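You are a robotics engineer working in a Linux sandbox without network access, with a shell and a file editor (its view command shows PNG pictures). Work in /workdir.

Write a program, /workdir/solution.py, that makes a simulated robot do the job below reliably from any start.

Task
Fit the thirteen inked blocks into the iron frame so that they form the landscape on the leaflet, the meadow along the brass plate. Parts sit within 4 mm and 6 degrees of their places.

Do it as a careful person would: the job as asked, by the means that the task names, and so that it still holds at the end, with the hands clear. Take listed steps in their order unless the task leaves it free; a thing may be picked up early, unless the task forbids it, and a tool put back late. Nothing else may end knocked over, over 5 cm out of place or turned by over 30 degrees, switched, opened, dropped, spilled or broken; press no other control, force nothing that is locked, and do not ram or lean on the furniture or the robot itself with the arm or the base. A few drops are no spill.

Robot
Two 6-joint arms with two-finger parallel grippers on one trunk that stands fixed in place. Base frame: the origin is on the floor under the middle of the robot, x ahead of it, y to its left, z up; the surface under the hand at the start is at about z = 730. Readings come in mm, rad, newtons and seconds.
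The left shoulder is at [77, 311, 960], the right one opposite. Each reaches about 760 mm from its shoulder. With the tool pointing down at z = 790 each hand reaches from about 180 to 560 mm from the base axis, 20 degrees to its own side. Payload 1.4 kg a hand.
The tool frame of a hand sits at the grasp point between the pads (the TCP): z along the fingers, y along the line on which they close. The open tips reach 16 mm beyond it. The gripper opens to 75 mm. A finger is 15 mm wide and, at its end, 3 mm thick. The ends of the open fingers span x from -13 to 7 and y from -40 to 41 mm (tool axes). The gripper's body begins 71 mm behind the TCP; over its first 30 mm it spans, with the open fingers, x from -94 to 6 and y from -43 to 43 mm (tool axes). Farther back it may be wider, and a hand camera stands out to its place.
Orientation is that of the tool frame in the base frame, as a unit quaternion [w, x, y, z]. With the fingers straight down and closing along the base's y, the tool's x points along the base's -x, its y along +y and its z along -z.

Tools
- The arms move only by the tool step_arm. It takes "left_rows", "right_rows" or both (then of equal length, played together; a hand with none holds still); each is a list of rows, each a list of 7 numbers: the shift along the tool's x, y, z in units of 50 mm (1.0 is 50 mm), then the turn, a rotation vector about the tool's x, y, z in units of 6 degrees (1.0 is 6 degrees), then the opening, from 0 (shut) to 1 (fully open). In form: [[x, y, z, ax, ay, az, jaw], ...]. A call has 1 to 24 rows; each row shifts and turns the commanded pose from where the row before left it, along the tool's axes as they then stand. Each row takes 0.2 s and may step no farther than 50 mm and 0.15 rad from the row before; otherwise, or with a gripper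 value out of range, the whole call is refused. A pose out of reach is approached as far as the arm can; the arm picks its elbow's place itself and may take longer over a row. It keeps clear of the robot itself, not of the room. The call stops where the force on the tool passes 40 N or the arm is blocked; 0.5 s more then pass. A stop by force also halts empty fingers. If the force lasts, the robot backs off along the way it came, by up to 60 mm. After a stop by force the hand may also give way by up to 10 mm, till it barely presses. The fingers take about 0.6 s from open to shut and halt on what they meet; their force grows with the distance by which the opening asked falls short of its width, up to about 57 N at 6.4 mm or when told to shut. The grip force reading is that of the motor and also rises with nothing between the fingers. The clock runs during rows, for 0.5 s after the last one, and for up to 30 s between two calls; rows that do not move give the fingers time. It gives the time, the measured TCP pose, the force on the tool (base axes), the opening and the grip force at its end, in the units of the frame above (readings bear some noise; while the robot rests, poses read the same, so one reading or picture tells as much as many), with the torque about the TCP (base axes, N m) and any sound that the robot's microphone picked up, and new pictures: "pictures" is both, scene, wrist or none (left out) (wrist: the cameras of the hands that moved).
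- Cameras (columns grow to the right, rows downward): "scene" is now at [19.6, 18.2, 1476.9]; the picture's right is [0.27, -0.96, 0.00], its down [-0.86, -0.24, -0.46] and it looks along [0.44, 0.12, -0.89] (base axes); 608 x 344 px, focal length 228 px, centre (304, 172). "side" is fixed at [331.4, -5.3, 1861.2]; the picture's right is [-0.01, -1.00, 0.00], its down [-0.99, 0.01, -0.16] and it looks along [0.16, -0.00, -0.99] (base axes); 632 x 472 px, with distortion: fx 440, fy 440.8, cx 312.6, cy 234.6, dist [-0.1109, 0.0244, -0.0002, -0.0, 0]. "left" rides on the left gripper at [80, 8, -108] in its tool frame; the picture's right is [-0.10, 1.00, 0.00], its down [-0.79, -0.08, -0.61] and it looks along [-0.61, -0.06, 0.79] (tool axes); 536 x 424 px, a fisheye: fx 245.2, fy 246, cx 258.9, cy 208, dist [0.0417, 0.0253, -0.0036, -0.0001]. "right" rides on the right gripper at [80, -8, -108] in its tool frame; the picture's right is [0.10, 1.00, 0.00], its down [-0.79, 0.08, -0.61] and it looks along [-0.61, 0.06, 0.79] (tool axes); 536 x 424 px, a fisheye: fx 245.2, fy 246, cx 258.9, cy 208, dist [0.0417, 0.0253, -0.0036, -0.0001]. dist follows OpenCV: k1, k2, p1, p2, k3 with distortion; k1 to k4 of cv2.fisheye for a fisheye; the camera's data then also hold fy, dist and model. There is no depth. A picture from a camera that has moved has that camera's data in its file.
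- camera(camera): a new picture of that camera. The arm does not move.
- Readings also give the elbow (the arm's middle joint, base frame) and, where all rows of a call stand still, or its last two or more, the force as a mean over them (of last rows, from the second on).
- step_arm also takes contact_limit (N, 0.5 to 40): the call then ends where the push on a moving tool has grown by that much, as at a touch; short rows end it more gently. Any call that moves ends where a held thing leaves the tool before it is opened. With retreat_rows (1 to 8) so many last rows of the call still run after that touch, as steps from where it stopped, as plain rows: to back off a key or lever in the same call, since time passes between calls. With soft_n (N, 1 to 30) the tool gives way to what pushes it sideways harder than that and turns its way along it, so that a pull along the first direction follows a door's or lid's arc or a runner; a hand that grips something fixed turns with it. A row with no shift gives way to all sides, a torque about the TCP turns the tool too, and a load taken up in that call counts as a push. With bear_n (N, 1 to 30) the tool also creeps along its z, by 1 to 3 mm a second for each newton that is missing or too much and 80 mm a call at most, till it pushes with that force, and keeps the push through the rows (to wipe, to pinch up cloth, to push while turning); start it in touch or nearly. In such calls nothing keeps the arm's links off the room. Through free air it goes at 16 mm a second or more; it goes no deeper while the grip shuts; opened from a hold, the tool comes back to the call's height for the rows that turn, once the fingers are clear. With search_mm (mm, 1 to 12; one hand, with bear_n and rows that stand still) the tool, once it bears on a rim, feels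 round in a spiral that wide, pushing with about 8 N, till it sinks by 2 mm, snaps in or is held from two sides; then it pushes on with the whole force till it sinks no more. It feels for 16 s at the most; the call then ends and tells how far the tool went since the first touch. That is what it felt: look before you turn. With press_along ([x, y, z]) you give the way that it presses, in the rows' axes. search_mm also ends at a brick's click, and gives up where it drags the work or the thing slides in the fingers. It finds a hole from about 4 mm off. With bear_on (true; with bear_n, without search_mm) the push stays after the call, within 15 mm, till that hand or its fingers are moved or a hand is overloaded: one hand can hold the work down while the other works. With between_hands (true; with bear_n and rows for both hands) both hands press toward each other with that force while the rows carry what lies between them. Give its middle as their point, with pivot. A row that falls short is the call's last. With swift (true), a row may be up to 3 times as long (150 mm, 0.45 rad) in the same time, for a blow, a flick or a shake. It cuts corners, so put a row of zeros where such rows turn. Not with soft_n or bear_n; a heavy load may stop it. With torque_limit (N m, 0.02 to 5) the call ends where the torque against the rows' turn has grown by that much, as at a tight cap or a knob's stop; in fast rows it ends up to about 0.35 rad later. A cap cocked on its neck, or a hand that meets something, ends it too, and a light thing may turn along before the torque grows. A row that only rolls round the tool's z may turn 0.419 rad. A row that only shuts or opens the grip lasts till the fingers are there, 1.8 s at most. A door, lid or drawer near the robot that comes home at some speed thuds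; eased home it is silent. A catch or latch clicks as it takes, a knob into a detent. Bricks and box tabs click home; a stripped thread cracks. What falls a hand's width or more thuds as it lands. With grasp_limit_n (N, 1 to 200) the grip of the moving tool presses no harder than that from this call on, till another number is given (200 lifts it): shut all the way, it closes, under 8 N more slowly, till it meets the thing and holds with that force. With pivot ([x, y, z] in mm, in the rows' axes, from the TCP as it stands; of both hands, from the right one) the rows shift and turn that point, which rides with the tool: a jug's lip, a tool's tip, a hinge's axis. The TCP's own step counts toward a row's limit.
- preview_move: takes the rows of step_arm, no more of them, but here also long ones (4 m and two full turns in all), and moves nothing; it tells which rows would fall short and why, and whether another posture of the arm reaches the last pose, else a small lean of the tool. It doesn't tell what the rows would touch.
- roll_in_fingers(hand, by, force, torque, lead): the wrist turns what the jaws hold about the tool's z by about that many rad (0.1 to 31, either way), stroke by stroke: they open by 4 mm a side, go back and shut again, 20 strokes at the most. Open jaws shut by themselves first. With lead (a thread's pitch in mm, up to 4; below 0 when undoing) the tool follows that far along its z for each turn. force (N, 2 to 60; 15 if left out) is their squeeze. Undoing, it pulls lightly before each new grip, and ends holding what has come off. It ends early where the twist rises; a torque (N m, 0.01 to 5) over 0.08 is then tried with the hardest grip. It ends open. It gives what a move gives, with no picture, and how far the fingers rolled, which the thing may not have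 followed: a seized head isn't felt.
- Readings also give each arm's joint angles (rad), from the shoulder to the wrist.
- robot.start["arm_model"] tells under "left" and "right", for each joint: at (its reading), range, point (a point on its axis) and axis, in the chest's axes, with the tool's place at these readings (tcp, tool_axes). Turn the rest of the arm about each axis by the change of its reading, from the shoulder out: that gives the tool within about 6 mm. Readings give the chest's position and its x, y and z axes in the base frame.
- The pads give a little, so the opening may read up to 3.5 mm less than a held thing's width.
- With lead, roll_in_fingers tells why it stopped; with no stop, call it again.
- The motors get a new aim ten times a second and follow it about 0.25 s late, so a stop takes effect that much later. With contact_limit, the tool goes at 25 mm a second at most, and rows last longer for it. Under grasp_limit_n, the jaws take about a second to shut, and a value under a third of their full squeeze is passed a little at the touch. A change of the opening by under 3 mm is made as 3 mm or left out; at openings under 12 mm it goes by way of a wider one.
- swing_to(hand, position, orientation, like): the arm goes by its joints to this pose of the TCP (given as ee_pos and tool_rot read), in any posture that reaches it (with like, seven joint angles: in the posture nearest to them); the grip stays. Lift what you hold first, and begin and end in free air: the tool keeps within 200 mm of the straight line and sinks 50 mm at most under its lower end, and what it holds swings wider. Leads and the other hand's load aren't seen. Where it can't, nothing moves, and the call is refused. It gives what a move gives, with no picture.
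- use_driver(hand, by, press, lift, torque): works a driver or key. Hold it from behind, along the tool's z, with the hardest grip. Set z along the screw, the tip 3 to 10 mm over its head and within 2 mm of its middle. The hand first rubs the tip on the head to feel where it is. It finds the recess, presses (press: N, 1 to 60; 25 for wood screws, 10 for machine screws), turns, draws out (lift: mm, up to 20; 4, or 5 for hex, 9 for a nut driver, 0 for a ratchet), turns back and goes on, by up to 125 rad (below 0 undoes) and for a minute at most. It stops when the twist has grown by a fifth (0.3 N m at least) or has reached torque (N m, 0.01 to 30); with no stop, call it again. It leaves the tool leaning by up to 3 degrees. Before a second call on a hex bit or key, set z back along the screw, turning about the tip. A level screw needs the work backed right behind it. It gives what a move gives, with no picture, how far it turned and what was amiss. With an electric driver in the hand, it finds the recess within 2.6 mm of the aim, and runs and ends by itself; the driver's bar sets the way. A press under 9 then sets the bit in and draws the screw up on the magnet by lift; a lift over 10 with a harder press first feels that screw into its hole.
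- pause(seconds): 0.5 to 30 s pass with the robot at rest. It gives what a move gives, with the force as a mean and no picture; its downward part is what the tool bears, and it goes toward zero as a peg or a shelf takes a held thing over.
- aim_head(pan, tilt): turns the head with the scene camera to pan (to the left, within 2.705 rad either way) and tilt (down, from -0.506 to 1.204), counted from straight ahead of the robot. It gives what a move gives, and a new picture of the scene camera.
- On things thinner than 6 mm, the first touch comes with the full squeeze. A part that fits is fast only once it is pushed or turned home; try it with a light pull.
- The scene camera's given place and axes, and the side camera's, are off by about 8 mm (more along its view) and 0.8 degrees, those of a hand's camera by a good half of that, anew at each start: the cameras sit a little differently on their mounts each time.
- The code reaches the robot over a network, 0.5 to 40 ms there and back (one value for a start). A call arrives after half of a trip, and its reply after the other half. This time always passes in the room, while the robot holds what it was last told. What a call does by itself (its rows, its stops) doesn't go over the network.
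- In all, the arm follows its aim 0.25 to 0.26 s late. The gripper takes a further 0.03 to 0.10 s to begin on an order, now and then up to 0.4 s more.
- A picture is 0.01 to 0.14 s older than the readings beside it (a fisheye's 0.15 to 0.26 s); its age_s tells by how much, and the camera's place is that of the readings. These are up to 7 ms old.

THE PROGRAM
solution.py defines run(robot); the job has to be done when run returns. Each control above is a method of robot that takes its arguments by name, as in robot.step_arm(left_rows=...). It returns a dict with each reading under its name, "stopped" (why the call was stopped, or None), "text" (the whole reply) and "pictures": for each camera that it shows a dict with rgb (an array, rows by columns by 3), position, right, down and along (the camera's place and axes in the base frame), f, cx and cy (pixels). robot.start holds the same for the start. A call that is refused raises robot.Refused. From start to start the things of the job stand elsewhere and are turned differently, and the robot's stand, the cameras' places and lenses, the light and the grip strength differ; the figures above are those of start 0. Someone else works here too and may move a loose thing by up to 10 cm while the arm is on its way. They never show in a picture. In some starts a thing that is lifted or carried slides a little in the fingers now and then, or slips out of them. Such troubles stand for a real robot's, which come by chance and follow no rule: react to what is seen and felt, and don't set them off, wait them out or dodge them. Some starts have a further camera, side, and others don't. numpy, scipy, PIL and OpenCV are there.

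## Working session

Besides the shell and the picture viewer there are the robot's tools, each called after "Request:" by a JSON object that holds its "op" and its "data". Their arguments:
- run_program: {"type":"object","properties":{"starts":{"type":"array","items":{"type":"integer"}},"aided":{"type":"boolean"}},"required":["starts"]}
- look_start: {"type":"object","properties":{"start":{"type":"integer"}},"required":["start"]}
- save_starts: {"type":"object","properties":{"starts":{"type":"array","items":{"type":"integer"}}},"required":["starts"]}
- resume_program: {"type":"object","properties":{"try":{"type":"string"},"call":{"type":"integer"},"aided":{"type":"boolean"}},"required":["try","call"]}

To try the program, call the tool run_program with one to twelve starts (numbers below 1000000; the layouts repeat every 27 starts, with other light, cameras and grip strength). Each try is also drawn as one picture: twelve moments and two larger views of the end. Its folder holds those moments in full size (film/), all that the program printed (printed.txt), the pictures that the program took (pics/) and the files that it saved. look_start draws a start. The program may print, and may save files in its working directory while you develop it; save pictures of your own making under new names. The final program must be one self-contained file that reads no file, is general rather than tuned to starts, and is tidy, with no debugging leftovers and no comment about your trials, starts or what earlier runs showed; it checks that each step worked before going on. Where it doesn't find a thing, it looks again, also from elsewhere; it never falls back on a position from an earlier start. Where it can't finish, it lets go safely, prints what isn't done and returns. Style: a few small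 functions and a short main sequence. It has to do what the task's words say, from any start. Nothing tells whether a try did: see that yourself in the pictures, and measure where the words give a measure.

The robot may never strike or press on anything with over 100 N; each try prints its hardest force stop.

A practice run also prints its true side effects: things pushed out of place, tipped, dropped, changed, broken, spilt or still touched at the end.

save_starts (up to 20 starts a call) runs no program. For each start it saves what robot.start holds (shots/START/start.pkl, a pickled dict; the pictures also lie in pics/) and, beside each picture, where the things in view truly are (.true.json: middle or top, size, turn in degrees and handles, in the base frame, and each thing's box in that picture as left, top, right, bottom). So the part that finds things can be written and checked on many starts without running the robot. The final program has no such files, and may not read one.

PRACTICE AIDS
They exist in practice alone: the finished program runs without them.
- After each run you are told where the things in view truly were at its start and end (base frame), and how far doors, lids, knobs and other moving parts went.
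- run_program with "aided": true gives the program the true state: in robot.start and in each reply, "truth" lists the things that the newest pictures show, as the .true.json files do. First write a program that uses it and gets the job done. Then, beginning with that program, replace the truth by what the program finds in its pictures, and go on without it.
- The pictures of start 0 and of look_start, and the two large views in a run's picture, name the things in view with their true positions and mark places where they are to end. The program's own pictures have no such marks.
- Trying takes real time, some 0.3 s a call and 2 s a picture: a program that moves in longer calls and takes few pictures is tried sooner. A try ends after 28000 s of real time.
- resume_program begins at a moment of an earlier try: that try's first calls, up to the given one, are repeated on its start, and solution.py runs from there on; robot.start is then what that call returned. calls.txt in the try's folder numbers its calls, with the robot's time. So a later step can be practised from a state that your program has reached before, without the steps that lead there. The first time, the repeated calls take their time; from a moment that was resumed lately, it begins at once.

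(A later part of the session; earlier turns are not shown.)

Request:
{"op": "run_program", "data": {"starts": [190,191,192,193,194,195,196,197,198,199,200,201]}}

```text
start 190: the program ran to its end; ended at 691 s after 523 calls; force stops 0; side effects: none; picture: runs/025_start190/film.png
truly, at the start (base frame, mm): iron frame middle [379.0, -3.0, 746.0], turned 86.0 degrees; meadow block middle [422.0, -391.0, 747.0], turned 119.0 degrees; mountain block middle [400.0, -207.0, 749.0], turned 128.0 degrees; sky block middle [629.0, 199.0, 749.0], turned 8.0 degrees; meadow block middle [528.0, -256.0, 749.0], turned 6.0 degrees; mountain block middle [422.0, 168.0, 749.0], turned -92.0 degrees; sky block middle [649.0, -325.0, 749.0], turned 153.0 degrees; meadow block middle [309.0, -308.0, 741.0], turned -154.0 degrees; mountain block middle [539.0, 357.0, 749.0], turned 20.0 degrees; sky block middle [528.0, -344.0, 749.0], turned -89.0 degrees; meadow block middle [422.0, 344.0, 749.0], turned -178.0 degrees; mountain block middle [528.0, 256.0, 749.0], turned -95.0 degrees; sun block middle [422.0, 256.0, 749.0], turned -85.0 degrees; sky block middle [558.0, 87.0, 749.0], turned 94.0 degrees; yellow t-shirt middle [531.0, 497.0, 763.0], its own corners (two of the hem, then the upper outer ends) [[578.0, 480.0, 731.0], [513.0, 485.0, 731.0], [446.0, 480.0, 731.0], [595.0, 535.0, 731.0]], the middle of its top edge [488.0, 494.0, 770.0], 18% lying open; gray project board middle [540.0, 0.0, 734.0], turned -90.0 degrees
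truly, at the end (base frame, mm): iron frame middle [379.0, -2.0, 746.0], turned 86.0 degrees; meadow block middle [424.0, -75.0, 754.0], turned 85.0 degrees; mountain block middle [372.0, -71.0, 754.0], turned 85.0 degrees; sky block middle [333.0, -70.0, 754.0], turned 86.0 degrees; meadow block middle [427.0, -29.0, 754.0], turned 85.0 degrees; mountain block middle [378.0, -25.0, 754.0], turned 85.0 degrees; sky block middle [339.0, -23.0, 754.0], turned 85.0 degrees; meadow block middle [433.0, 14.0, 754.0], turned 86.0 degrees; mountain block middle [389.0, 17.0, 754.0], turned 85.0 degrees; sky block middle [343.0, 21.0, 754.0], turned 85.0 degrees; meadow block middle [437.0, 59.0, 754.0], turned 86.0 degrees; mountain block middle [396.0, 62.0, 754.0], turned 85.0 degrees; sun block middle [365.0, 65.0, 754.0], turned 85.0 degrees; sky block middle [328.0, 67.0, 754.0], turned 86.0 degrees; yellow t-shirt middle [531.0, 497.0, 763.0], its own corners (two of the hem, then the upper outer ends) [[578.0, 480.0, 731.0], [513.0, 485.0, 731.0], [446.0, 480.0, 731.0], [595.0, 535.0, 731.0]], the middle of its top edge [488.0, 494.0, 770.0], 18% lying open
All thirteen blocks lie in the frame.

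start 191: the program ran to its end; ended at 839 s after 625 calls; force stops 0; side effects: none; picture: runs/025_start191/film.png
truly, at the start (base frame, mm): iron frame middle [472.0, 0.0, 746.0], turned -90.0 degrees; meadow block middle [268.0, -366.0, 741.0], turned -62.0 degrees; mountain block middle [367.0, -169.0, 748.0], turned 119.0 degrees; sky block middle [620.0, 119.0, 749.0], turned -87.0 degrees; meadow block middle [557.0, -250.0, 749.0], turned 42.0 degrees; mountain block middle [422.0, 168.0, 749.0], turned -92.0 degrees; sky block middle [690.0, -262.0, 749.0], turned -119.0 degrees; meadow block middle [426.0, -293.0, 749.0], turned 19.0 degrees; mountain block middle [582.0, 360.0, 749.0], turned 22.0 degrees; sky block middle [523.0, -360.0, 749.0], turned -30.0 degrees; meadow block middle [389.0, 346.0, 749.0], turned 36.0 degrees; mountain block middle [605.0, 267.0, 749.0], turned -124.0 degrees; sun block middle [282.0, 77.0, 741.0], turned -109.0 degrees; sky block middle [644.0, 8.0, 749.0], turned 150.0 degrees; yellow t-shirt middle [531.0, 497.0, 763.0], its own corners (two of the hem, then the upper outer ends) [[578.0, 480.0, 731.0], [513.0, 485.0, 731.0], [446.0, 480.0, 731.0], [595.0, 535.0, 731.0]], the middle of its top edge [488.0, 494.0, 770.0], 18% lying open; gray project board middle [540.0, 0.0, 734.0], turned -90.0 degrees
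truly, at the end (base frame, mm): iron frame middle [472.0, -1.0, 746.0], turned -90.0 degrees; meadow block middle [422.0, 68.0, 754.0], turned -90.0 degrees; mountain block middle [473.0, 69.0, 754.0], turned -90.0 degrees; sky block middle [515.0, 69.0, 754.0], turned -90.0 degrees; meadow block middle [422.0, 23.0, 754.0], turned -90.0 degrees; mountain block middle [472.0, 23.0, 754.0], turned -90.0 degrees; sky block middle [510.0, 23.0, 754.0], turned -90.0 degrees; meadow block middle [419.0, -21.0, 754.0], turned -90.0 degrees; mountain block middle [464.0, -21.0, 754.0], turned -90.0 degrees; sky block middle [510.0, -21.0, 754.0], turned -90.0 degrees; meadow block middle [419.0, -66.0, 754.0], turned -90.0 degrees; mountain block middle [461.0, -66.0, 754.0], turned -90.0 degrees; sun block middle [491.0, -66.0, 754.0], turned -90.0 degrees; sky block middle [529.0, -66.0, 754.0], turned -90.0 degrees; yellow t-shirt middle [531.0, 497.0, 763.0], its own corners (two of the hem, then the upper outer ends) [[578.0, 480.0, 731.0], [513.0, 485.0, 731.0], [446.0, 480.0, 731.0], [595.0, 535.0, 731.0]], the middle of its top edge [488.0, 494.0, 770.0], 18% lying open
Setback: the left arm stopped: stopped in row 5 (left hand): the held thing left the tool; the commanded pose is now the measured one.
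Setback: the meadow block 3 has moved.
Setback: the fingers missed the sun block 4.
Setback: the left arm stopped: stopped in row 5 (left hand): the held thing left the tool; the commanded pose is now the measured one.
All thirteen blocks lie in the frame.

start 192: the program ran to its end; ended at 759 s after 539 calls; force stops 0; side effects: none; picture: runs/025_start192/film.png
truly, at the start (base frame, mm): iron frame middle [428.0, 98.0, 746.0], turned -8.0 degrees; meadow block middle [381.0, -203.0, 741.0], turned -92.0 degrees; mountain block middle [413.0, -60.0, 747.0], turned -78.0 degrees; sky block middle [618.0, 33.0, 749.0], turned 52.0 degrees; meadow block middle [646.0, -130.0, 749.0], turned 153.0 degrees; mountain block middle [371.0, 282.0, 741.0], turned -14.0 degrees; sky block middle [726.0, -243.0, 749.0], turned 3.0 degrees; meadow block middle [466.0, -216.0, 749.0], turned -164.0 degrees; mountain block middle [675.0, 379.0, 749.0], turned 33.0 degrees; sky block middle [579.0, -286.0, 748.0], turned -107.0 degrees; meadow block middle [472.0, 444.0, 749.0], turned -178.0 degrees; mountain block middle [578.0, 356.0, 749.0], turned -95.0 degrees; sun block middle [464.0, 327.0, 749.0], turned -69.0 degrees; sky block middle [601.0, 171.0, 749.0], turned -128.0 degrees; gray project board middle [590.0, 100.0, 734.0], turned -90.0 degrees
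truly, at the end (base frame, mm): iron frame middle [429.0, 97.0, 746.0], turned -8.0 degrees; meadow block middle [353.0, 58.0, 754.0], turned -8.0 degrees; mountain block middle [360.0, 109.0, 754.0], turned -9.0 degrees; sky block middle [365.0, 149.0, 754.0], turned -9.0 degrees; meadow block middle [398.0, 51.0, 754.0], turned -8.0 degrees; mountain block middle [405.0, 100.0, 754.0], turned -8.0 degrees; sky block middle [411.0, 138.0, 754.0], turned -8.0 degrees; meadow block middle [441.0, 42.0, 754.0], turned -8.0 degrees; mountain block middle [447.0, 86.0, 754.0], turned -8.0 degrees; sky block middle [454.0, 133.0, 754.0], turned -8.0 degrees; meadow block middle [486.0, 36.0, 754.0], turned -8.0 degrees; mountain block middle [492.0, 76.0, 754.0], turned -8.0 degrees; sun block middle [496.0, 107.0, 754.0], turned -8.0 degrees; sky block middle [502.0, 144.0, 754.0], turned -8.0 degrees; yellow t-shirt middle [581.0, 597.0, 763.0], its own corners (two of the hem, then the upper outer ends) [[628.0, 580.0, 731.0], [563.0, 585.0, 731.0], [496.0, 580.0, 731.0], [645.0, 635.0, 731.0]], the middle of its top edge [538.0, 594.0, 770.0], 18% lying open
All thirteen blocks lie in the frame.

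start 193: the program ran to its end; ended at 865 s after 621 calls; force stops 0; side effects: none; picture: runs/025_start193/film.png
truly, at the start (base frame, mm): iron frame middle [472.0, 0.0, 746.0], turned -90.0 degrees; meadow block middle [363.0, -358.0, 747.0], turned -47.0 degrees; mountain block middle [377.0, -164.0, 749.0], turned -44.0 degrees; sky block middle [549.0, 185.0, 749.0], turned -73.0 degrees; meadow block middle [639.0, -363.0, 749.0], turned 83.0 degrees; mountain block middle [299.0, 123.0, 741.0], turned 152.0 degrees; sky block middle [516.0, -235.0, 749.0], turned -112.0 degrees; meadow block middle [394.0, -266.0, 749.0], turned 134.0 degrees; mountain block middle [634.0, 220.0, 749.0], turned -152.0 degrees; sky block middle [534.0, -382.0, 749.0], turned 20.0 degrees; meadow block middle [370.0, 352.0, 748.0], turned -11.0 degrees; mountain block middle [547.0, 317.0, 749.0], turned -136.0 degrees; sun block middle [363.0, 221.0, 747.0], turned -97.0 degrees; sky block middle [625.0, 46.0, 749.0], turned 107.0 degrees; gray project board middle [540.0, 0.0, 734.0], turned -90.0 degrees
truly, at the end (base frame, mm): iron frame middle [472.0, -1.0, 746.0], turned -90.0 degrees; meadow block middle [422.0, 69.0, 754.0], turned -90.0 degrees; mountain block middle [473.0, 69.0, 754.0], turned -90.0 degrees; sky block middle [515.0, 69.0, 754.0], turned -90.0 degrees; meadow block middle [422.0, 23.0, 754.0], turned -90.0 degrees; mountain block middle [472.0, 24.0, 754.0], turned -90.0 degrees; sky block middle [510.0, 23.0, 754.0], turned -90.0 degrees; meadow block middle [419.0, -21.0, 754.0], turned -90.0 degrees; mountain block middle [463.0, -21.0, 754.0], turned -90.0 degrees; sky block middle [510.0, -21.0, 754.0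], turned -90.0 degrees; meadow block middle [419.0, -66.0, 754.0], turned -90.0 degrees; mountain block middle [460.0, -66.0, 754.0], turned -90.0 degrees; sun block middle [491.0, -66.0, 754.0], turned -90.0 degrees; sky block middle [529.0, -66.0, 754.0], turned -90.0 degrees; yellow t-shirt middle [531.0, 497.0, 762.0], its own corners (two of the hem, then the upper outer ends) [[578.0, 480.0, 731.0], [513.0, 485.0, 731.0], [446.0, 480.0, 731.0], [595.0, 535.0, 731.0]], the middle of its top edge [487.0, 494.0, 769.0], 18% lying open
All thirteen blocks lie in the frame.

start 194: the program ran to its end; ended at 822 s after 563 calls; force stops 0; side effects: none; picture: runs/025_start194/film.png
truly, at the start (base frame, mm): iron frame middle [392.0, 19.0, 746.0], turned 70.0 degrees; meadow block middle [278.0, -323.0, 741.0], turned -119.0 degrees; mountain block middle [317.0, -173.0, 741.0], turned 16.0 degrees; sky block middle [610.0, 119.0, 749.0], turned -70.0 degrees; meadow block middle [663.0, -242.0, 749.0], turned -65.0 degrees; mountain block middle [271.0, 239.0, 741.0], turned -91.0 degrees; sky block middle [682.0, -345.0, 749.0], turned -36.0 degrees; meadow block middle [422.0, -256.0, 749.0], turned -4.0 degrees; mountain block middle [643.0, 255.0, 749.0], turned -15.0 degrees; sky block middle [530.0, -264.0, 749.0], turned -141.0 degrees; meadow block middle [422.0, 344.0, 749.0], turned -178.0 degrees; mountain block middle [546.0, 320.0, 749.0], turned -126.0 degrees; sun block middle [422.0, 256.0, 749.0], turned -85.0 degrees; sky block middle [626.0, -57.0, 749.0], turned -69.0 degrees; gray project board middle [540.0, 0.0, 734.0], turned -90.0 degrees
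truly, at the end (base frame, mm): iron frame middle [393.0, 19.0, 746.0], turned 70.0 degrees; meadow block middle [415.0, -63.0, 754.0], turned 70.0 degrees; mountain block middle [367.0, -45.0, 754.0], turned 70.0 degrees; sky block middle [329.0, -31.0, 754.0], turned 69.0 degrees; meadow block middle [431.0, -20.0, 754.0], turned 70.0 degrees; mountain block middle [385.0, -3.0, 754.0], turned 70.0 degrees; sky block middle [349.0, 11.0, 754.0], turned 70.0 degrees; meadow block middle [449.0, 20.0, 754.0], turned 70.0 degrees; mountain block middle [407.0, 36.0, 754.0], turned 70.0 degrees; sky block middle [364.0, 52.0, 754.0], turned 70.0 degrees; meadow block middle [465.0, 63.0, 754.0], turned 70.0 degrees; mountain block middle [426.0, 77.0, 754.0], turned 70.0 degrees; sun block middle [397.0, 88.0, 754.0], turned 70.0 degrees; sky block middle [362.0, 101.0, 754.0], turned 70.0 degrees; yellow t-shirt middle [531.0, 497.0, 763.0], its own corners (two of the hem, then the upper outer ends) [[578.0, 480.0, 731.0], [513.0, 485.0, 731.0], [446.0, 480.0, 731.0], [595.0, 535.0, 731.0]], the middle of its top edge [488.0, 494.0, 770.0], 18% lying open
Setback: the meadow block 3 has moved.
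All thirteen blocks lie in the frame.

start 195: the program ran to its end; ended at 744 s after 560 calls; force stops 0; side effects: none; picture: runs/025_start195/film.png
truly, at the start (base frame, mm): iron frame middle [472.0, -50.0, 746.0], turned -90.0 degrees; meadow block middle [422.0, -394.0, 749.0], turned -6.0 degrees; mountain block middle [422.0, -218.0, 749.0], turned -94.0 degrees; sky block middle [623.0, -88.0, 749.0], turned -90.0 degrees; meadow block middle [612.0, -285.0, 749.0], turned 117.0 degrees; mountain block middle [422.0, 118.0, 749.0], turned -92.0 degrees; sky block middle [632.0, -442.0, 747.0], turned -52.0 degrees; meadow block middle [313.0, -355.0, 741.0], turned -1.0 degrees; mountain block middle [638.0, 241.0, 749.0], turned -30.0 degrees; sky block middle [528.0, -394.0, 749.0], turned -89.0 degrees; meadow block middle [420.0, 251.0, 749.0], turned -43.0 degrees; mountain block middle [528.0, 206.0, 749.0], turned -95.0 degrees; sun block middle [289.0, 23.0, 741.0], turned 177.0 degrees; sky block middle [564.0, -202.0, 749.0], turned -129.0 degrees; gray project board middle [540.0, -50.0, 734.0], turned -90.0 degrees
truly, at the end (base frame, mm): iron frame middle [472.0, -51.0, 746.0], turned -90.0 degrees; meadow block middle [422.0, 19.0, 754.0], turned -90.0 degrees; mountain block middle [474.0, 18.0, 754.0], turned -90.0 degrees; sky block middle [514.0, 19.0, 754.0], turned -91.0 degrees; meadow block middle [422.0, -27.0, 754.0], turned -90.0 degrees; mountain block middle [472.0, -27.0, 754.0], turned -90.0 degrees; sky block middle [511.0, -27.0, 754.0], turned -90.0 degrees; meadow block middle [419.0, -71.0, 754.0], turned -90.0 degrees; mountain block middle [464.0, -71.0, 754.0], turned -90.0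 degrees; sky block middle [510.0, -71.0, 754.0], turned -90.0 degrees; meadow block middle [419.0, -116.0, 754.0], turned -90.0 degrees; mountain block middle [460.0, -116.0, 754.0], turned -90.0 degrees; sun block middle [491.0, -116.0, 754.0], turned -90.0 degrees; sky block middle [528.0, -116.0, 754.0], turned -90.0 degrees; yellow t-shirt middle [531.0, 447.0, 763.0], its own corners (two of the hem, then the upper outer ends) [[578.0, 430.0, 731.0], [513.0, 435.0, 731.0], [446.0, 430.0, 731.0], [595.0, 485.0, 731.0]], the middle of its top edge [488.0, 444.0, 770.0], 18% lying open
All thirteen blocks lie in the frame.

start 196: the program ran to its end; ended at 921 s after 647 calls; force stops 0; side effects: none; picture: runs/025_start196/film.png
truly, at the start (base frame, mm): iron frame middle [522.0, 50.0, 746.0], turned -90.0 degrees; meadow block middle [472.0, -294.0, 749.0], turned -6.0 degrees; mountain block middle [337.0, -139.0, 741.0], turned 98.0 degrees; sky block middle [670.0, 100.0, 749.0], turned -99.0 degrees; meadow block middle [576.0, -175.0, 749.0], turned 93.0 degrees; mountain block middle [472.0, 218.0, 749.0], turned -92.0 degrees; sky block middle [674.0, -295.0, 749.0], turned -48.0 degrees; meadow block middle [462.0, -164.0, 749.0], turned -78.0 degrees; mountain block middle [578.0, 394.0, 749.0], turned -95.0 degrees; sky block middle [578.0, -294.0, 749.0], turned -89.0 degrees; meadow block middle [472.0, 394.0, 749.0], turned -178.0 degrees; mountain block middle [578.0, 306.0, 749.0], turned -95.0 degrees; sun block middle [472.0, 306.0, 749.0], turned -85.0 degrees; sky block middle [701.0, -69.0, 749.0], turned 164.0 degrees; gray project board middle [590.0, 50.0, 734.0], turned -90.0 degrees
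truly, at the end (base frame, mm): iron frame middle [522.0, 49.0, 746.0], turned -90.0 degrees; meadow block middle [472.0, 119.0, 754.0], turned -90.0 degrees; mountain block middle [524.0, 118.0, 754.0], turned -90.0 degrees; sky block middle [566.0, 118.0, 754.0], turned -90.0 degrees; meadow block middle [472.0, 73.0, 754.0], turned -90.0 degrees; mountain block middle [522.0, 73.0, 754.0], turned -90.0 degrees; sky block middle [560.0, 72.0, 754.0], turned -90.0 degrees; meadow block middle [469.0, 29.0, 754.0], turned -90.0 degrees; mountain block middle [514.0, 29.0, 754.0], turned -90.0 degrees; sky block middle [561.0, 29.0, 754.0], turned -90.0 degrees; meadow block middle [469.0, -16.0, 754.0], turned -90.0 degrees; mountain block middle [510.0, -16.0, 754.0], turned -90.0 degrees; sun block middle [541.0, -16.0, 754.0], turned -90.0 degrees; sky block middle [578.0, -16.0, 754.0], turned -90.0 degrees; yellow t-shirt middle [581.0, 547.0, 763.0], its own corners (two of the hem, then the upper outer ends) [[628.0, 530.0, 731.0], [563.0, 535.0, 731.0], [496.0, 530.0, 731.0], [645.0, 585.0, 731.0]], the middle of its top edge [538.0, 544.0, 770.0], 18% lying open
Setback: the left arm stopped: stopped in row 5 (left hand): the held thing left the tool; the commanded pose is now the measured one.
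Setback: the left arm stopped: stopped in row 5 (left hand): the held thing left the tool; the commanded pose is now the measured one.
All thirteen blocks lie in the frame.

start 197: the program ran to its end; ended at 862 s after 617 calls; force stops 0; side effects: none; picture: runs/025_start197/film.png
truly, at the start (base frame, mm): iron frame middle [413.0, -87.0, 746.0], turned 3.0 degrees; meadow block middle [440.0, -454.0, 749.0], turned 174.0 degrees; mountain block middle [449.0, -269.0, 749.0], turned -78.0 degrees; sky block middle [627.0, 96.0, 749.0], turned 24.0 degrees; meadow block middle [549.0, -408.0, 749.0], turned 98.0 degrees; mountain block middle [326.0, 73.0, 741.0], turned 140.0 degrees; sky block middle [670.0, -464.0, 749.0], turned 175.0 degrees; meadow block middle [323.0, -395.0, 741.0], turned -80.0 degrees; mountain block middle [528.0, 244.0, 749.0], turned -95.0 degrees; sky block middle [651.0, -345.0, 749.0], turned -33.0 degrees; meadow block middle [312.0, 186.0, 741.0], turned 113.0 degrees; mountain block middle [636.0, 197.0, 749.0], turned -14.0 degrees; sun block middle [422.0, 156.0, 749.0], turned -85.0 degrees; sky block middle [615.0, -120.0, 749.0], turned 1.0 degrees; yellow t-shirt middle [531.0, 397.0, 763.0], its own corners (two of the hem, then the upper outer ends) [[578.0, 380.0, 731.0], [513.0, 385.0, 731.0], [446.0, 380.0, 731.0], [595.0, 435.0, 731.0]], the middle of its top edge [488.0, 394.0, 770.0], 18% lying open; gray project board middle [540.0, -100.0, 734.0], turned -90.0 degrees
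truly, at the end (base frame, mm): iron frame middle [414.0, -88.0, 746.0], turned 3.0 degrees; meadow block middle [348.0, -141.0, 754.0], turned 3.0 degrees; mountain block middle [345.0, -90.0, 754.0], turned 3.0 degrees; sky block middle [342.0, -49.0, 754.0], turned 3.0 degrees; meadow block middle [393.0, -138.0, 754.0], turned 3.0 degrees; mountain block middle [390.0, -89.0, 754.0], turned 3.0 degrees; sky block middle [388.0, -51.0, 754.0], turned 3.0 degrees; meadow block middle [437.0, -139.0, 754.0], turned 3.0 degrees; mountain block middle [434.0, -95.0, 754.0], turned 3.0 degrees; sky block middle [432.0, -48.0, 754.0], turned 3.0 degrees; meadow block middle [482.0, -137.0, 754.0], turned 3.0 degrees; mountain block middle [480.0, -95.0, 754.0], turned 3.0 degrees; sun block middle [478.0, -65.0, 754.0], turned 3.0 degrees; sky block middle [476.0, -27.0, 754.0], turned 3.0 degrees; yellow t-shirt middle [530.0, 397.0, 762.0], its own corners (two of the hem, then the upper outer ends) [[578.0, 380.0, 731.0], [513.0, 385.0, 731.0], [446.0, 380.0, 731.0], [595.0, 435.0, 731.0]], the middle of its top edge [486.0, 395.0, 767.0], 18% lying open
Setback: the mountain block 4 is not where it was.
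All thirteen blocks lie in the frame.

start 198: the program ran to its end; ended at 792 s after 566 calls; force stops 0; side effects: none; picture: runs/025_start198/film.png
truly, at the start (base frame, mm): iron frame middle [472.0, 100.0, 746.0], turned -90.0 degrees; meadow block middle [418.0, -272.0, 749.0], turned 62.0 degrees; mountain block middle [303.0, -92.0, 741.0], turned 75.0 degrees; sky block middle [528.0, 268.0, 749.0], turned -92.0 degrees; meadow block middle [525.0, -224.0, 749.0], turned -167.0 degrees; mountain block middle [305.0, 135.0, 741.0], turned 123.0 degrees; sky block middle [629.0, -134.0, 749.0], turned 166.0 degrees; meadow block middle [422.0, -156.0, 749.0], turned -4.0 degrees; mountain block middle [535.0, 472.0, 749.0], turned 103.0 degrees; sky block middle [624.0, -288.0, 747.0], turned -98.0 degrees; meadow block middle [392.0, 449.0, 749.0], turned -105.0 degrees; mountain block middle [528.0, 356.0, 749.0], turned -95.0 degrees; sun block middle [422.0, 356.0, 749.0], turned -85.0 degrees; sky block middle [643.0, 26.0, 749.0], turned 90.0 degrees; gray project board middle [540.0, 100.0, 734.0], turned -90.0 degrees
truly, at the end (base frame, mm): iron frame middle [472.0, 99.0, 746.0], turned -90.0 degrees; meadow block middle [422.0, 169.0, 754.0], turned -90.0 degrees; mountain block middle [474.0, 168.0, 754.0], turned -90.0 degrees; sky block middle [515.0, 168.0, 754.0], turned -90.0 degrees; meadow block middle [422.0, 123.0, 754.0], turned -90.0 degrees; mountain block middle [471.0, 123.0, 754.0], turned -90.0 degrees; sky block middle [510.0, 122.0, 754.0], turned -90.0 degrees; meadow block middle [419.0, 79.0, 754.0], turned -90.0 degrees; mountain block middle [464.0, 79.0, 754.0], turned -90.0 degrees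; sky block middle [510.0, 79.0, 754.0], turned -90.0 degrees; meadow block middle [419.0, 34.0, 754.0], turned -90.0 degrees; mountain block middle [461.0, 34.0, 754.0], turned -90.0 degrees; sun block middle [491.0, 34.0, 754.0], turned -90.0 degrees; sky block middle [529.0, 34.0, 754.0], turned -90.0 degrees; yellow t-shirt middle [531.0, 597.0, 763.0], its own corners (two of the hem, then the upper outer ends) [[578.0, 580.0, 731.0], [513.0, 585.0, 731.0], [446.0, 580.0, 731.0], [595.0, 635.0, 731.0]], the middle of its top edge [488.0, 594.0, 770.0], 18% lying open
All thirteen blocks lie in the frame.

start 199: the program ran to its end; ended at 821 s after 593 calls; force stops 0; side effects: none; picture: runs/025_start199/film.png
truly, at the start (base frame, mm): iron frame middle [472.0, 0.0, 746.0], turned -90.0 degrees; meadow block middle [292.0, -244.0, 741.0], turned -93.0 degrees; mountain block middle [422.0, -168.0, 749.0], turned -94.0 degrees; sky block middle [609.0, 164.0, 749.0], turned 137.0 degrees; meadow block middle [652.0, -360.0, 749.0], turned 95.0 degrees; mountain block middle [422.0, 168.0, 749.0], turned -92.0 degrees; sky block middle [569.0, -256.0, 749.0], turned 96.0 degrees; meadow block middle [317.0, -358.0, 741.0], turned 54.0 degrees; mountain block middle [528.0, 344.0, 749.0], turned -95.0 degrees; sky block middle [531.0, -380.0, 749.0], turned -41.0 degrees; meadow block middle [277.0, 332.0, 741.0], turned -174.0 degrees; mountain block middle [528.0, 256.0, 749.0], turned -95.0 degrees; sun block middle [422.0, 256.0, 749.0], turned -85.0 degrees; sky block middle [605.0, 53.0, 749.0], turned -139.0 degrees; gray project board middle [540.0, 0.0, 734.0], turned -90.0 degrees
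truly, at the end (base frame, mm): iron frame middle [472.0, -1.0, 746.0], turned -90.0 degrees; meadow block middle [422.0, 68.0, 754.0], turned -90.0 degrees; mountain block middle [473.0, 69.0, 754.0], turned -90.0 degrees; sky block middle [515.0, 68.0, 754.0], turned -89.0 degrees; meadow block middle [422.0, 23.0, 754.0], turned -90.0 degrees; mountain block middle [472.0, 24.0, 754.0], turned -90.0 degrees; sky block middle [510.0, 22.0, 754.0], turned -90.0 degrees; meadow block middle [419.0, -21.0, 754.0], turned -90.0 degrees; mountain block middle [464.0, -21.0, 754.0], turned -90.0 degrees; sky block middle [511.0, -21.0, 754.0], turned -90.0 degrees; meadow block middle [419.0, -66.0, 754.0], turned -90.0 degrees; mountain block middle [461.0, -66.0, 754.0], turned -90.0 degrees; sun block middle [491.0, -66.0, 754.0], turned -90.0 degrees; sky block middle [529.0, -66.0, 754.0], turned -90.0 degrees; yellow t-shirt middle [531.0, 497.0, 763.0], its own corners (two of the hem, then the upper outer ends) [[578.0, 480.0, 731.0], [513.0, 485.0, 731.0], [446.0, 480.0, 731.0], [595.0, 535.0, 731.0]], the middle of its top edge [488.0, 494.0, 770.0], 18% lying open
Setback: the meadow block 3 is not where it was.
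All thirteen blocks lie in the frame.

start 200: the program ran to its end; ended at 848 s after 598 calls; force stops 0; side effects: none; picture: runs/025_start200/film.png
truly, at the start (base frame, mm): iron frame middle [472.0, 100.0, 746.0], turned -90.0 degrees; meadow block middle [371.0, -284.0, 748.0], turned -33.0 degrees; mountain block middle [422.0, -68.0, 749.0], turned -94.0 degrees; sky block middle [650.0, 182.0, 749.0], turned 33.0 degrees; meadow block middle [648.0, -266.0, 749.0], turned 79.0 degrees; mountain block middle [254.0, 214.0, 741.0], turned 118.0 degrees; sky block middle [546.0, -158.0, 749.0], turned 133.0 degrees; meadow block middle [426.0, -197.0, 749.0], turned 51.0 degrees; mountain block middle [639.0, 377.0, 749.0], turned -74.0 degrees; sky block middle [565.0, -268.0, 749.0], turned -178.0 degrees; meadow block middle [204.0, 359.0, 741.0], turned -62.0 degrees; mountain block middle [528.0, 356.0, 749.0], turned -95.0 degrees; sun block middle [422.0, 356.0, 749.0], turned -85.0 degrees; sky block middle [654.0, 26.0, 749.0], turned -72.0 degrees; gray project board middle [540.0, 100.0, 734.0], turned -90.0 degrees
truly, at the end (base frame, mm): iron frame middle [472.0, 99.0, 746.0], turned -90.0 degrees; meadow block middle [422.0, 168.0, 754.0], turned -90.0 degrees; mountain block middle [474.0, 168.0, 754.0], turned -90.0 degrees; sky block middle [515.0, 168.0, 754.0], turned -90.0 degrees; meadow block middle [422.0, 123.0, 754.0], turned -90.0 degrees; mountain block middle [472.0, 123.0, 754.0], turned -90.0 degrees; sky block middle [510.0, 122.0, 754.0], turned -90.0 degrees; meadow block middle [419.0, 79.0, 754.0], turned -90.0 degrees; mountain block middle [464.0, 79.0, 754.0], turned -90.0 degrees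; sky block middle [511.0, 79.0, 754.0], turned -90.0 degrees; meadow block middle [419.0, 34.0, 754.0], turned -90.0 degrees; mountain block middle [461.0, 34.0, 754.0], turned -90.0 degrees; sun block middle [491.0, 34.0, 754.0], turned -90.0 degrees; sky block middle [528.0, 34.0, 754.0], turned -90.0 degrees; yellow t-shirt middle [531.0, 597.0, 763.0], its own corners (two of the hem, then the upper outer ends) [[578.0, 580.0, 731.0], [513.0, 585.0, 731.0], [446.0, 580.0, 731.0], [595.0, 635.0, 731.0]], the middle of its top edge [488.0, 594.0, 770.0], 18% lying open
All thirteen blocks lie in the frame.

start 201: the program ran to its end; ended at 881 s after 644 calls; force stops 0; side effects: none; picture: runs/025_start201/film.png
truly, at the start (base frame, mm): iron frame middle [472.0, 50.0, 746.0], turned -90.0 degrees; meadow block middle [414.0, -335.0, 748.0], turned -112.0 degrees; mountain block middle [369.0, -133.0, 747.0], turned 1.0 degrees; sky block middle [654.0, 103.0, 749.0], turned -40.0 degrees; meadow block middle [569.0, -205.0, 749.0], turned 110.0 degrees; mountain block middle [422.0, 218.0, 749.0], turned -92.0 degrees; sky block middle [683.0, -226.0, 749.0], turned -51.0 degrees; meadow block middle [299.0, -283.0, 741.0], turned -137.0 degrees; mountain block middle [528.0, 394.0, 749.0], turned -95.0 degrees; sky block middle [580.0, -334.0, 748.0], turned 121.0 degrees; meadow block middle [375.0, 410.0, 749.0], turned 160.0 degrees; mountain block middle [528.0, 306.0, 749.0], turned -95.0 degrees; sun block middle [422.0, 306.0, 749.0], turned -85.0 degrees; sky block middle [579.0, -126.0, 749.0], turned 90.0 degrees; gray project board middle [540.0, 50.0, 734.0], turned -90.0 degrees
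truly, at the end (base frame, mm): iron frame middle [472.0, 49.0, 746.0], turned -90.0 degrees; meadow block middle [422.0, 118.0, 754.0], turned -90.0 degrees; mountain block middle [474.0, 118.0, 754.0], turned -90.0 degrees; sky block middle [514.0, 118.0, 754.0], turned -90.0 degrees; meadow block middle [422.0, 72.0, 754.0], turned -90.0 degrees; mountain block middle [472.0, 72.0, 754.0], turned -90.0 degrees; sky block middle [510.0, 72.0, 754.0], turned -90.0 degrees; meadow block middle [419.0, 29.0, 754.0], turned -90.0 degrees; mountain block middle [463.0, 29.0, 754.0], turned -90.0 degrees; sky block middle [511.0, 29.0, 754.0], turned -90.0 degrees; meadow block middle [419.0, -16.0, 754.0], turned -90.0 degrees; mountain block middle [461.0, -16.0, 754.0], turned -90.0 degrees; sun block middle [491.0, -16.0, 754.0], turned -90.0 degrees; sky block middle [529.0, -16.0, 754.0], turned -90.0 degrees; yellow t-shirt middle [531.0, 547.0, 763.0], its own corners (two of the hem, then the upper outer ends) [[578.0, 530.0, 731.0], [513.0, 535.0, 731.0], [446.0, 530.0, 731.0], [595.0, 585.0, 731.0]], the middle of its top edge [488.0, 544.0, 770.0], 18% lying open
Setback: the left arm stopped: stopped in row 5 (left hand): the held thing left the tool; the commanded pose is now the measured one.
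Setback: the left arm stopped: stopped in row 6 (left hand): the held thing left the tool; the commanded pose is now the measured one.
Setback: the left arm stopped: stopped in row 7 (left hand): the held thing left the tool; the commanded pose is now the measured one.
All thirteen blocks lie in the frame.
```

```bash
cd /workdir && ls runs/025_start190 runs/025_start190/film && cat runs/025_start190/printed.txt | head -20; cat truth.py | head -40; tail -30 notes.txt
```

```text
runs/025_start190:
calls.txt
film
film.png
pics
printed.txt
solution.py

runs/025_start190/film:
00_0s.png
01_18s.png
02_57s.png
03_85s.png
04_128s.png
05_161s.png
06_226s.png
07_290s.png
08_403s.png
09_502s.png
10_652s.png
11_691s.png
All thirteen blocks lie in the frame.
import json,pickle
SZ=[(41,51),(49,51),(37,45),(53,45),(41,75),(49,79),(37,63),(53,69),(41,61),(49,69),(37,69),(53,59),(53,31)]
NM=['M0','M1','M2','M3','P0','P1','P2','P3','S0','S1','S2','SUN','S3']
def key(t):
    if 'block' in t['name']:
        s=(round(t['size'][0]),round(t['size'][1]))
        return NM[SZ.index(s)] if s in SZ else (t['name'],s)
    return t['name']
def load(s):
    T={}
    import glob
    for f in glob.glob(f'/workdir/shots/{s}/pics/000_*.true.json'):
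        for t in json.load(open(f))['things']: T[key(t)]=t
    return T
```

View /workdir/runs/025_start194/film.png

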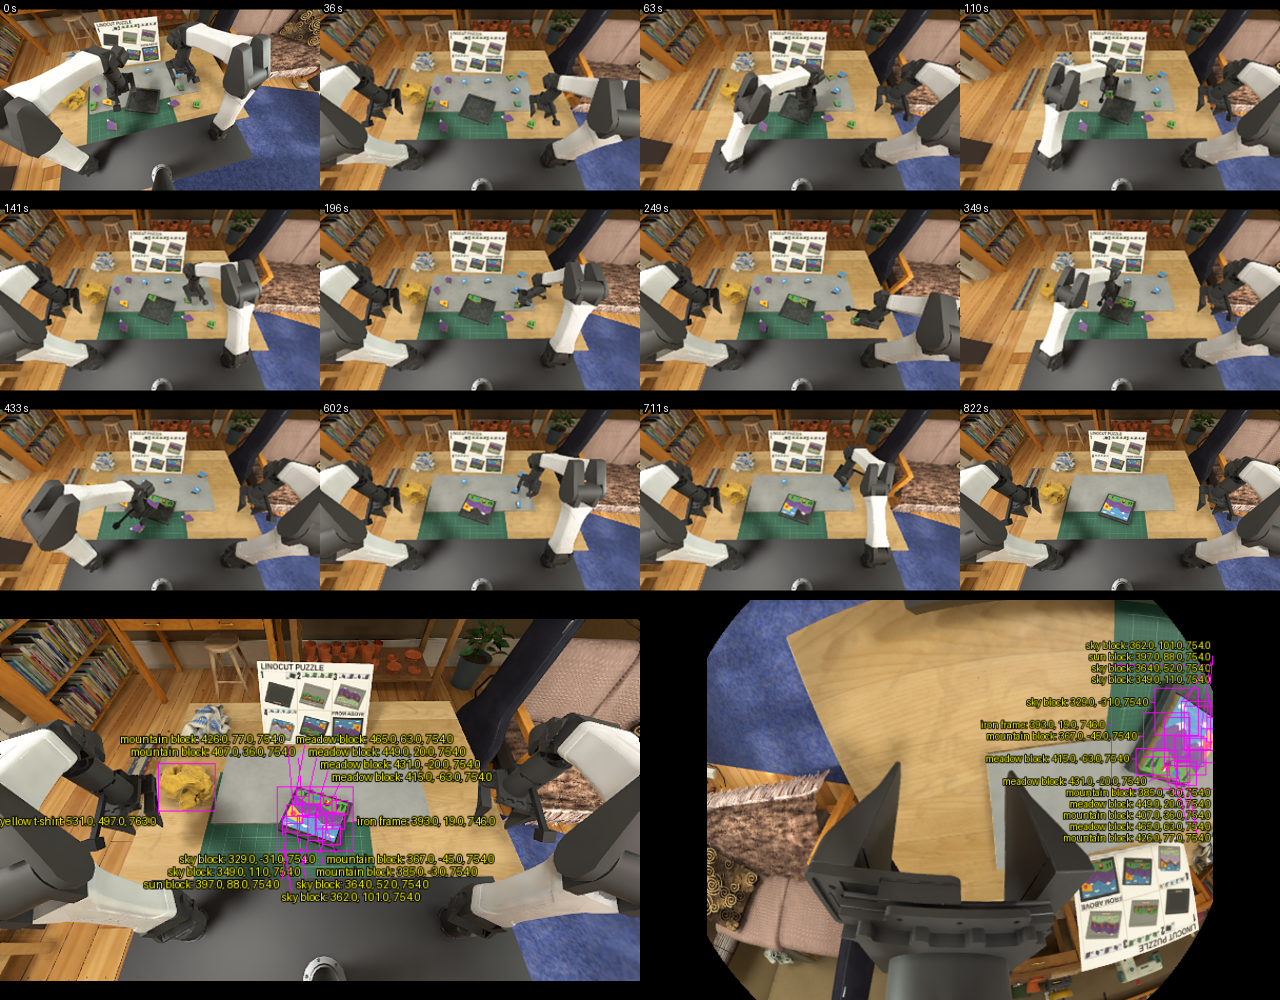

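```bash
cd /workdir && cat > measure.py <<'EOF'
import numpy as np, sys
import solution as S
# order in the truth list: per column meadow, mountain, (sun), sky
order=[]
for c in range(4):
    order+=[b for b in sorted(S.BLOCKS,key=lambda b:b.row) if b.column==c]
def places():
    out=[]
    for b in order:
        o=b.outline+b.snug[:2,3]-[S.GAP*(4-b.column),-S.GAP*(b.row+1)]
        out.append((o.min(0)+o.max(0))/2)
    return np.array(out)
P=places()
def check(name,txt):
    v=np.array([float(x) for x in txt.split()]).reshape(-1,4)
    f,B=v[0],v[1:]
    a=np.radians(np.median(B[:,3]) if abs(np.median(B[:,3])-f[3])<1.1 and 0 else f[3]); R=np.array([[np.cos(a),-np.sin(a)],[np.sin(a),np.cos(a)]])
    e=(B[:,:2]-f[:2])@R-P
    print(name,'worst mm %.1f'%np.linalg.norm(e,axis=1).max(),'z',B[:,2].min()-f[2],B[:,2].max()-f[2],'worst deg %.0f'%np.abs((B[:,3]-f[3]+180)%360-180).max())
for line in open(sys.argv[1]):
    if line.strip(): n,t=line.split(':'); check(n,t)
EOF
cat > ends1.txt <<'EOF'
190: 379 -2 746 86  424 -75 754 85 372 -71 754 85 333 -70 754 86 427 -29 754 85 378 -25 754 85 339 -23 754 85 433 14 754 86 389 17 754 85 343 21 754 85 437 59 754 86 396 62 754 85 365 65 754 85 328 67 754 86
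191: 472 -1 746 -90 422 68 754 -90 473 69 754 -90 515 69 754 -90 422 23 754 -90 472 23 754 -90 510 23 754 -90 419 -21 754 -90 464 -21 754 -90 510 -21 754 -90 419 -66 754 -90 461 -66 754 -90 491 -66 754 -90 529 -66 754 -90
192: 429 97 746 -8 353 58 754 -8 360 109 754 -9 365 149 754 -9 398 51 754 -8 405 100 754 -8 411 138 754 -8 441 42 754 -8 447 86 754 -8 454 133 754 -8 486 36 754 -8 492 76 754 -8 496 107 754 -8 502 144 754 -8
193: 472 -1 746 -90 422 69 754 -90 473 69 754 -90 515 69 754 -90 422 23 754 -90 472 24 754 -90 510 23 754 -90 419 -21 754 -90 463 -21 754 -90 510 -21 754 -90 419 -66 754 -90 460 -66 754 -90 491 -66 754 -90 529 -66 754 -90
194: 393 19 746 70 415 -63 754 70 367 -45 754 70 329 -31 754 69 431 -20 754 70 385 -3 754 70 349 11 754 70 449 20 754 70 407 36 754 70 364 52 754 70 465 63 754 70 426 77 754 70 397 88 754 70 362 101 754 70
195: 472 -51 746 -90 422 19 754 -90 474 18 754 -90 514 19 754 -91 422 -27 754 -90 472 -27 754 -90 511 -27 754 -90 419 -71 754 -90 464 -71 754 -90 510 -71 754 -90 419 -116 754 -90 460 -116 754 -90 491 -116 754 -90 528 -116 754 -90
196: 522 49 746 -90 472 119 754 -90 524 118 754 -90 566 118 754 -90 472 73 754 -90 522 73 754 -90 560 72 754 -90 469 29 754 -90 514 29 754 -90 561 29 754 -90 469 -16 754 -90 510 -16 754 -90 541 -16 754 -90 578 -16 754 -90
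197: 414 -88 746 3 348 -141 754 3 345 -90 754 3 342 -49 754 3 393 -138 754 3 390 -89 754 3 388 -51 754 3 437 -139 754 3 434 -95 754 3 432 -48 754 3 482 -137 754 3 480 -95 754 3 478 -65 754 3 476 -27 754 3
198: 472 99 746 -90 422 169 754 -90 474 168 754 -90 515 168 754 -90 422 123 754 -90 471 123 754 -90 510 122 754 -90 419 79 754 -90 464 79 754 -90 510 79 754 -90 419 34 754 -90 461 34 754 -90 491 34 754 -90 529 34 754 -90
199: 472 -1 746 -90 422 68 754 -90 473 69 754 -90 515 68 754 -89 422 23 754 -90 472 24 754 -90 510 22 754 -90 419 -21 754 -90 464 -21 754 -90 511 -21 754 -90 419 -66 754 -90 461 -66 754 -90 491 -66 754 -90 529 -66 754 -90
200: 472 99 746 -90 422 168 754 -90 474 168 754 -90 515 168 754 -90 422 123 754 -90 472 123 754 -90 510 122 754 -90 419 79 754 -90 464 79 754 -90 511 79 754 -90 419 34 754 -90 461 34 754 -90 491 34 754 -90 528 34 754 -90
201: 472 49 746 -90 422 118 754 -90 474 118 754 -90 514 118 754 -90 422 72 754 -90 472 72 754 -90 510 72 754 -90 419 29 754 -90 463 29 754 -90 511 29 754 -90 419 -16 754 -90 461 -16 754 -90 491 -16 754 -90 529 -16 754 -90
EOF
python3 measure.py ends1.txt
cat > lastpics.py <<'EOF'
import sys,glob,cv2,numpy as np
tiles=[]
for d in sorted(glob.glob(f'runs/{sys.argv[1]}_start*')):
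    f=sorted(glob.glob(d+'/pics/*.png'),key=lambda p:int(p.split('/')[-1].split('_')[0]))[-1]
    im=cv2.imread(f)[0:260,110:420]
    im=cv2.resize(im,None,fx=1.25,fy=1.25,interpolation=cv2.INTER_CUBIC)
    cv2.putText(im,d.split('start')[1],(5,20),0,.7,(0,0,255),2); tiles.append(im)
while len(tiles)%4: tiles.append(np.zeros_like(tiles[0]))
cv2.imwrite(f'v/last_{sys.argv[1]}.png',np.vstack([np.hstack(tiles[i:i+4]) for i in range(0,len(tiles),4)]))
EOF
python3 lastpics.py 025
```

```text
190 worst mm 3.3 z 8.0 8.0 worst deg 1
191 worst mm 2.2 z 8.0 8.0 worst deg 0
192 worst mm 2.4 z 8.0 8.0 worst deg 1
193 worst mm 2.2 z 8.0 8.0 worst deg 0
194 worst mm 2.8 z 8.0 8.0 worst deg 1
195 worst mm 3.0 z 8.0 8.0 worst deg 1
196 worst mm 3.0 z 8.0 8.0 worst deg 0
197 worst mm 2.4 z 8.0 8.0 worst deg 0
198 worst mm 2.8 z 8.0 8.0 worst deg 0
199 worst mm 2.8 z 8.0 8.0 worst deg 1
200 worst mm 3.0 z 8.0 8.0 worst deg 0
201 worst mm 2.8 z 8.0 8.0 worst deg 0
```

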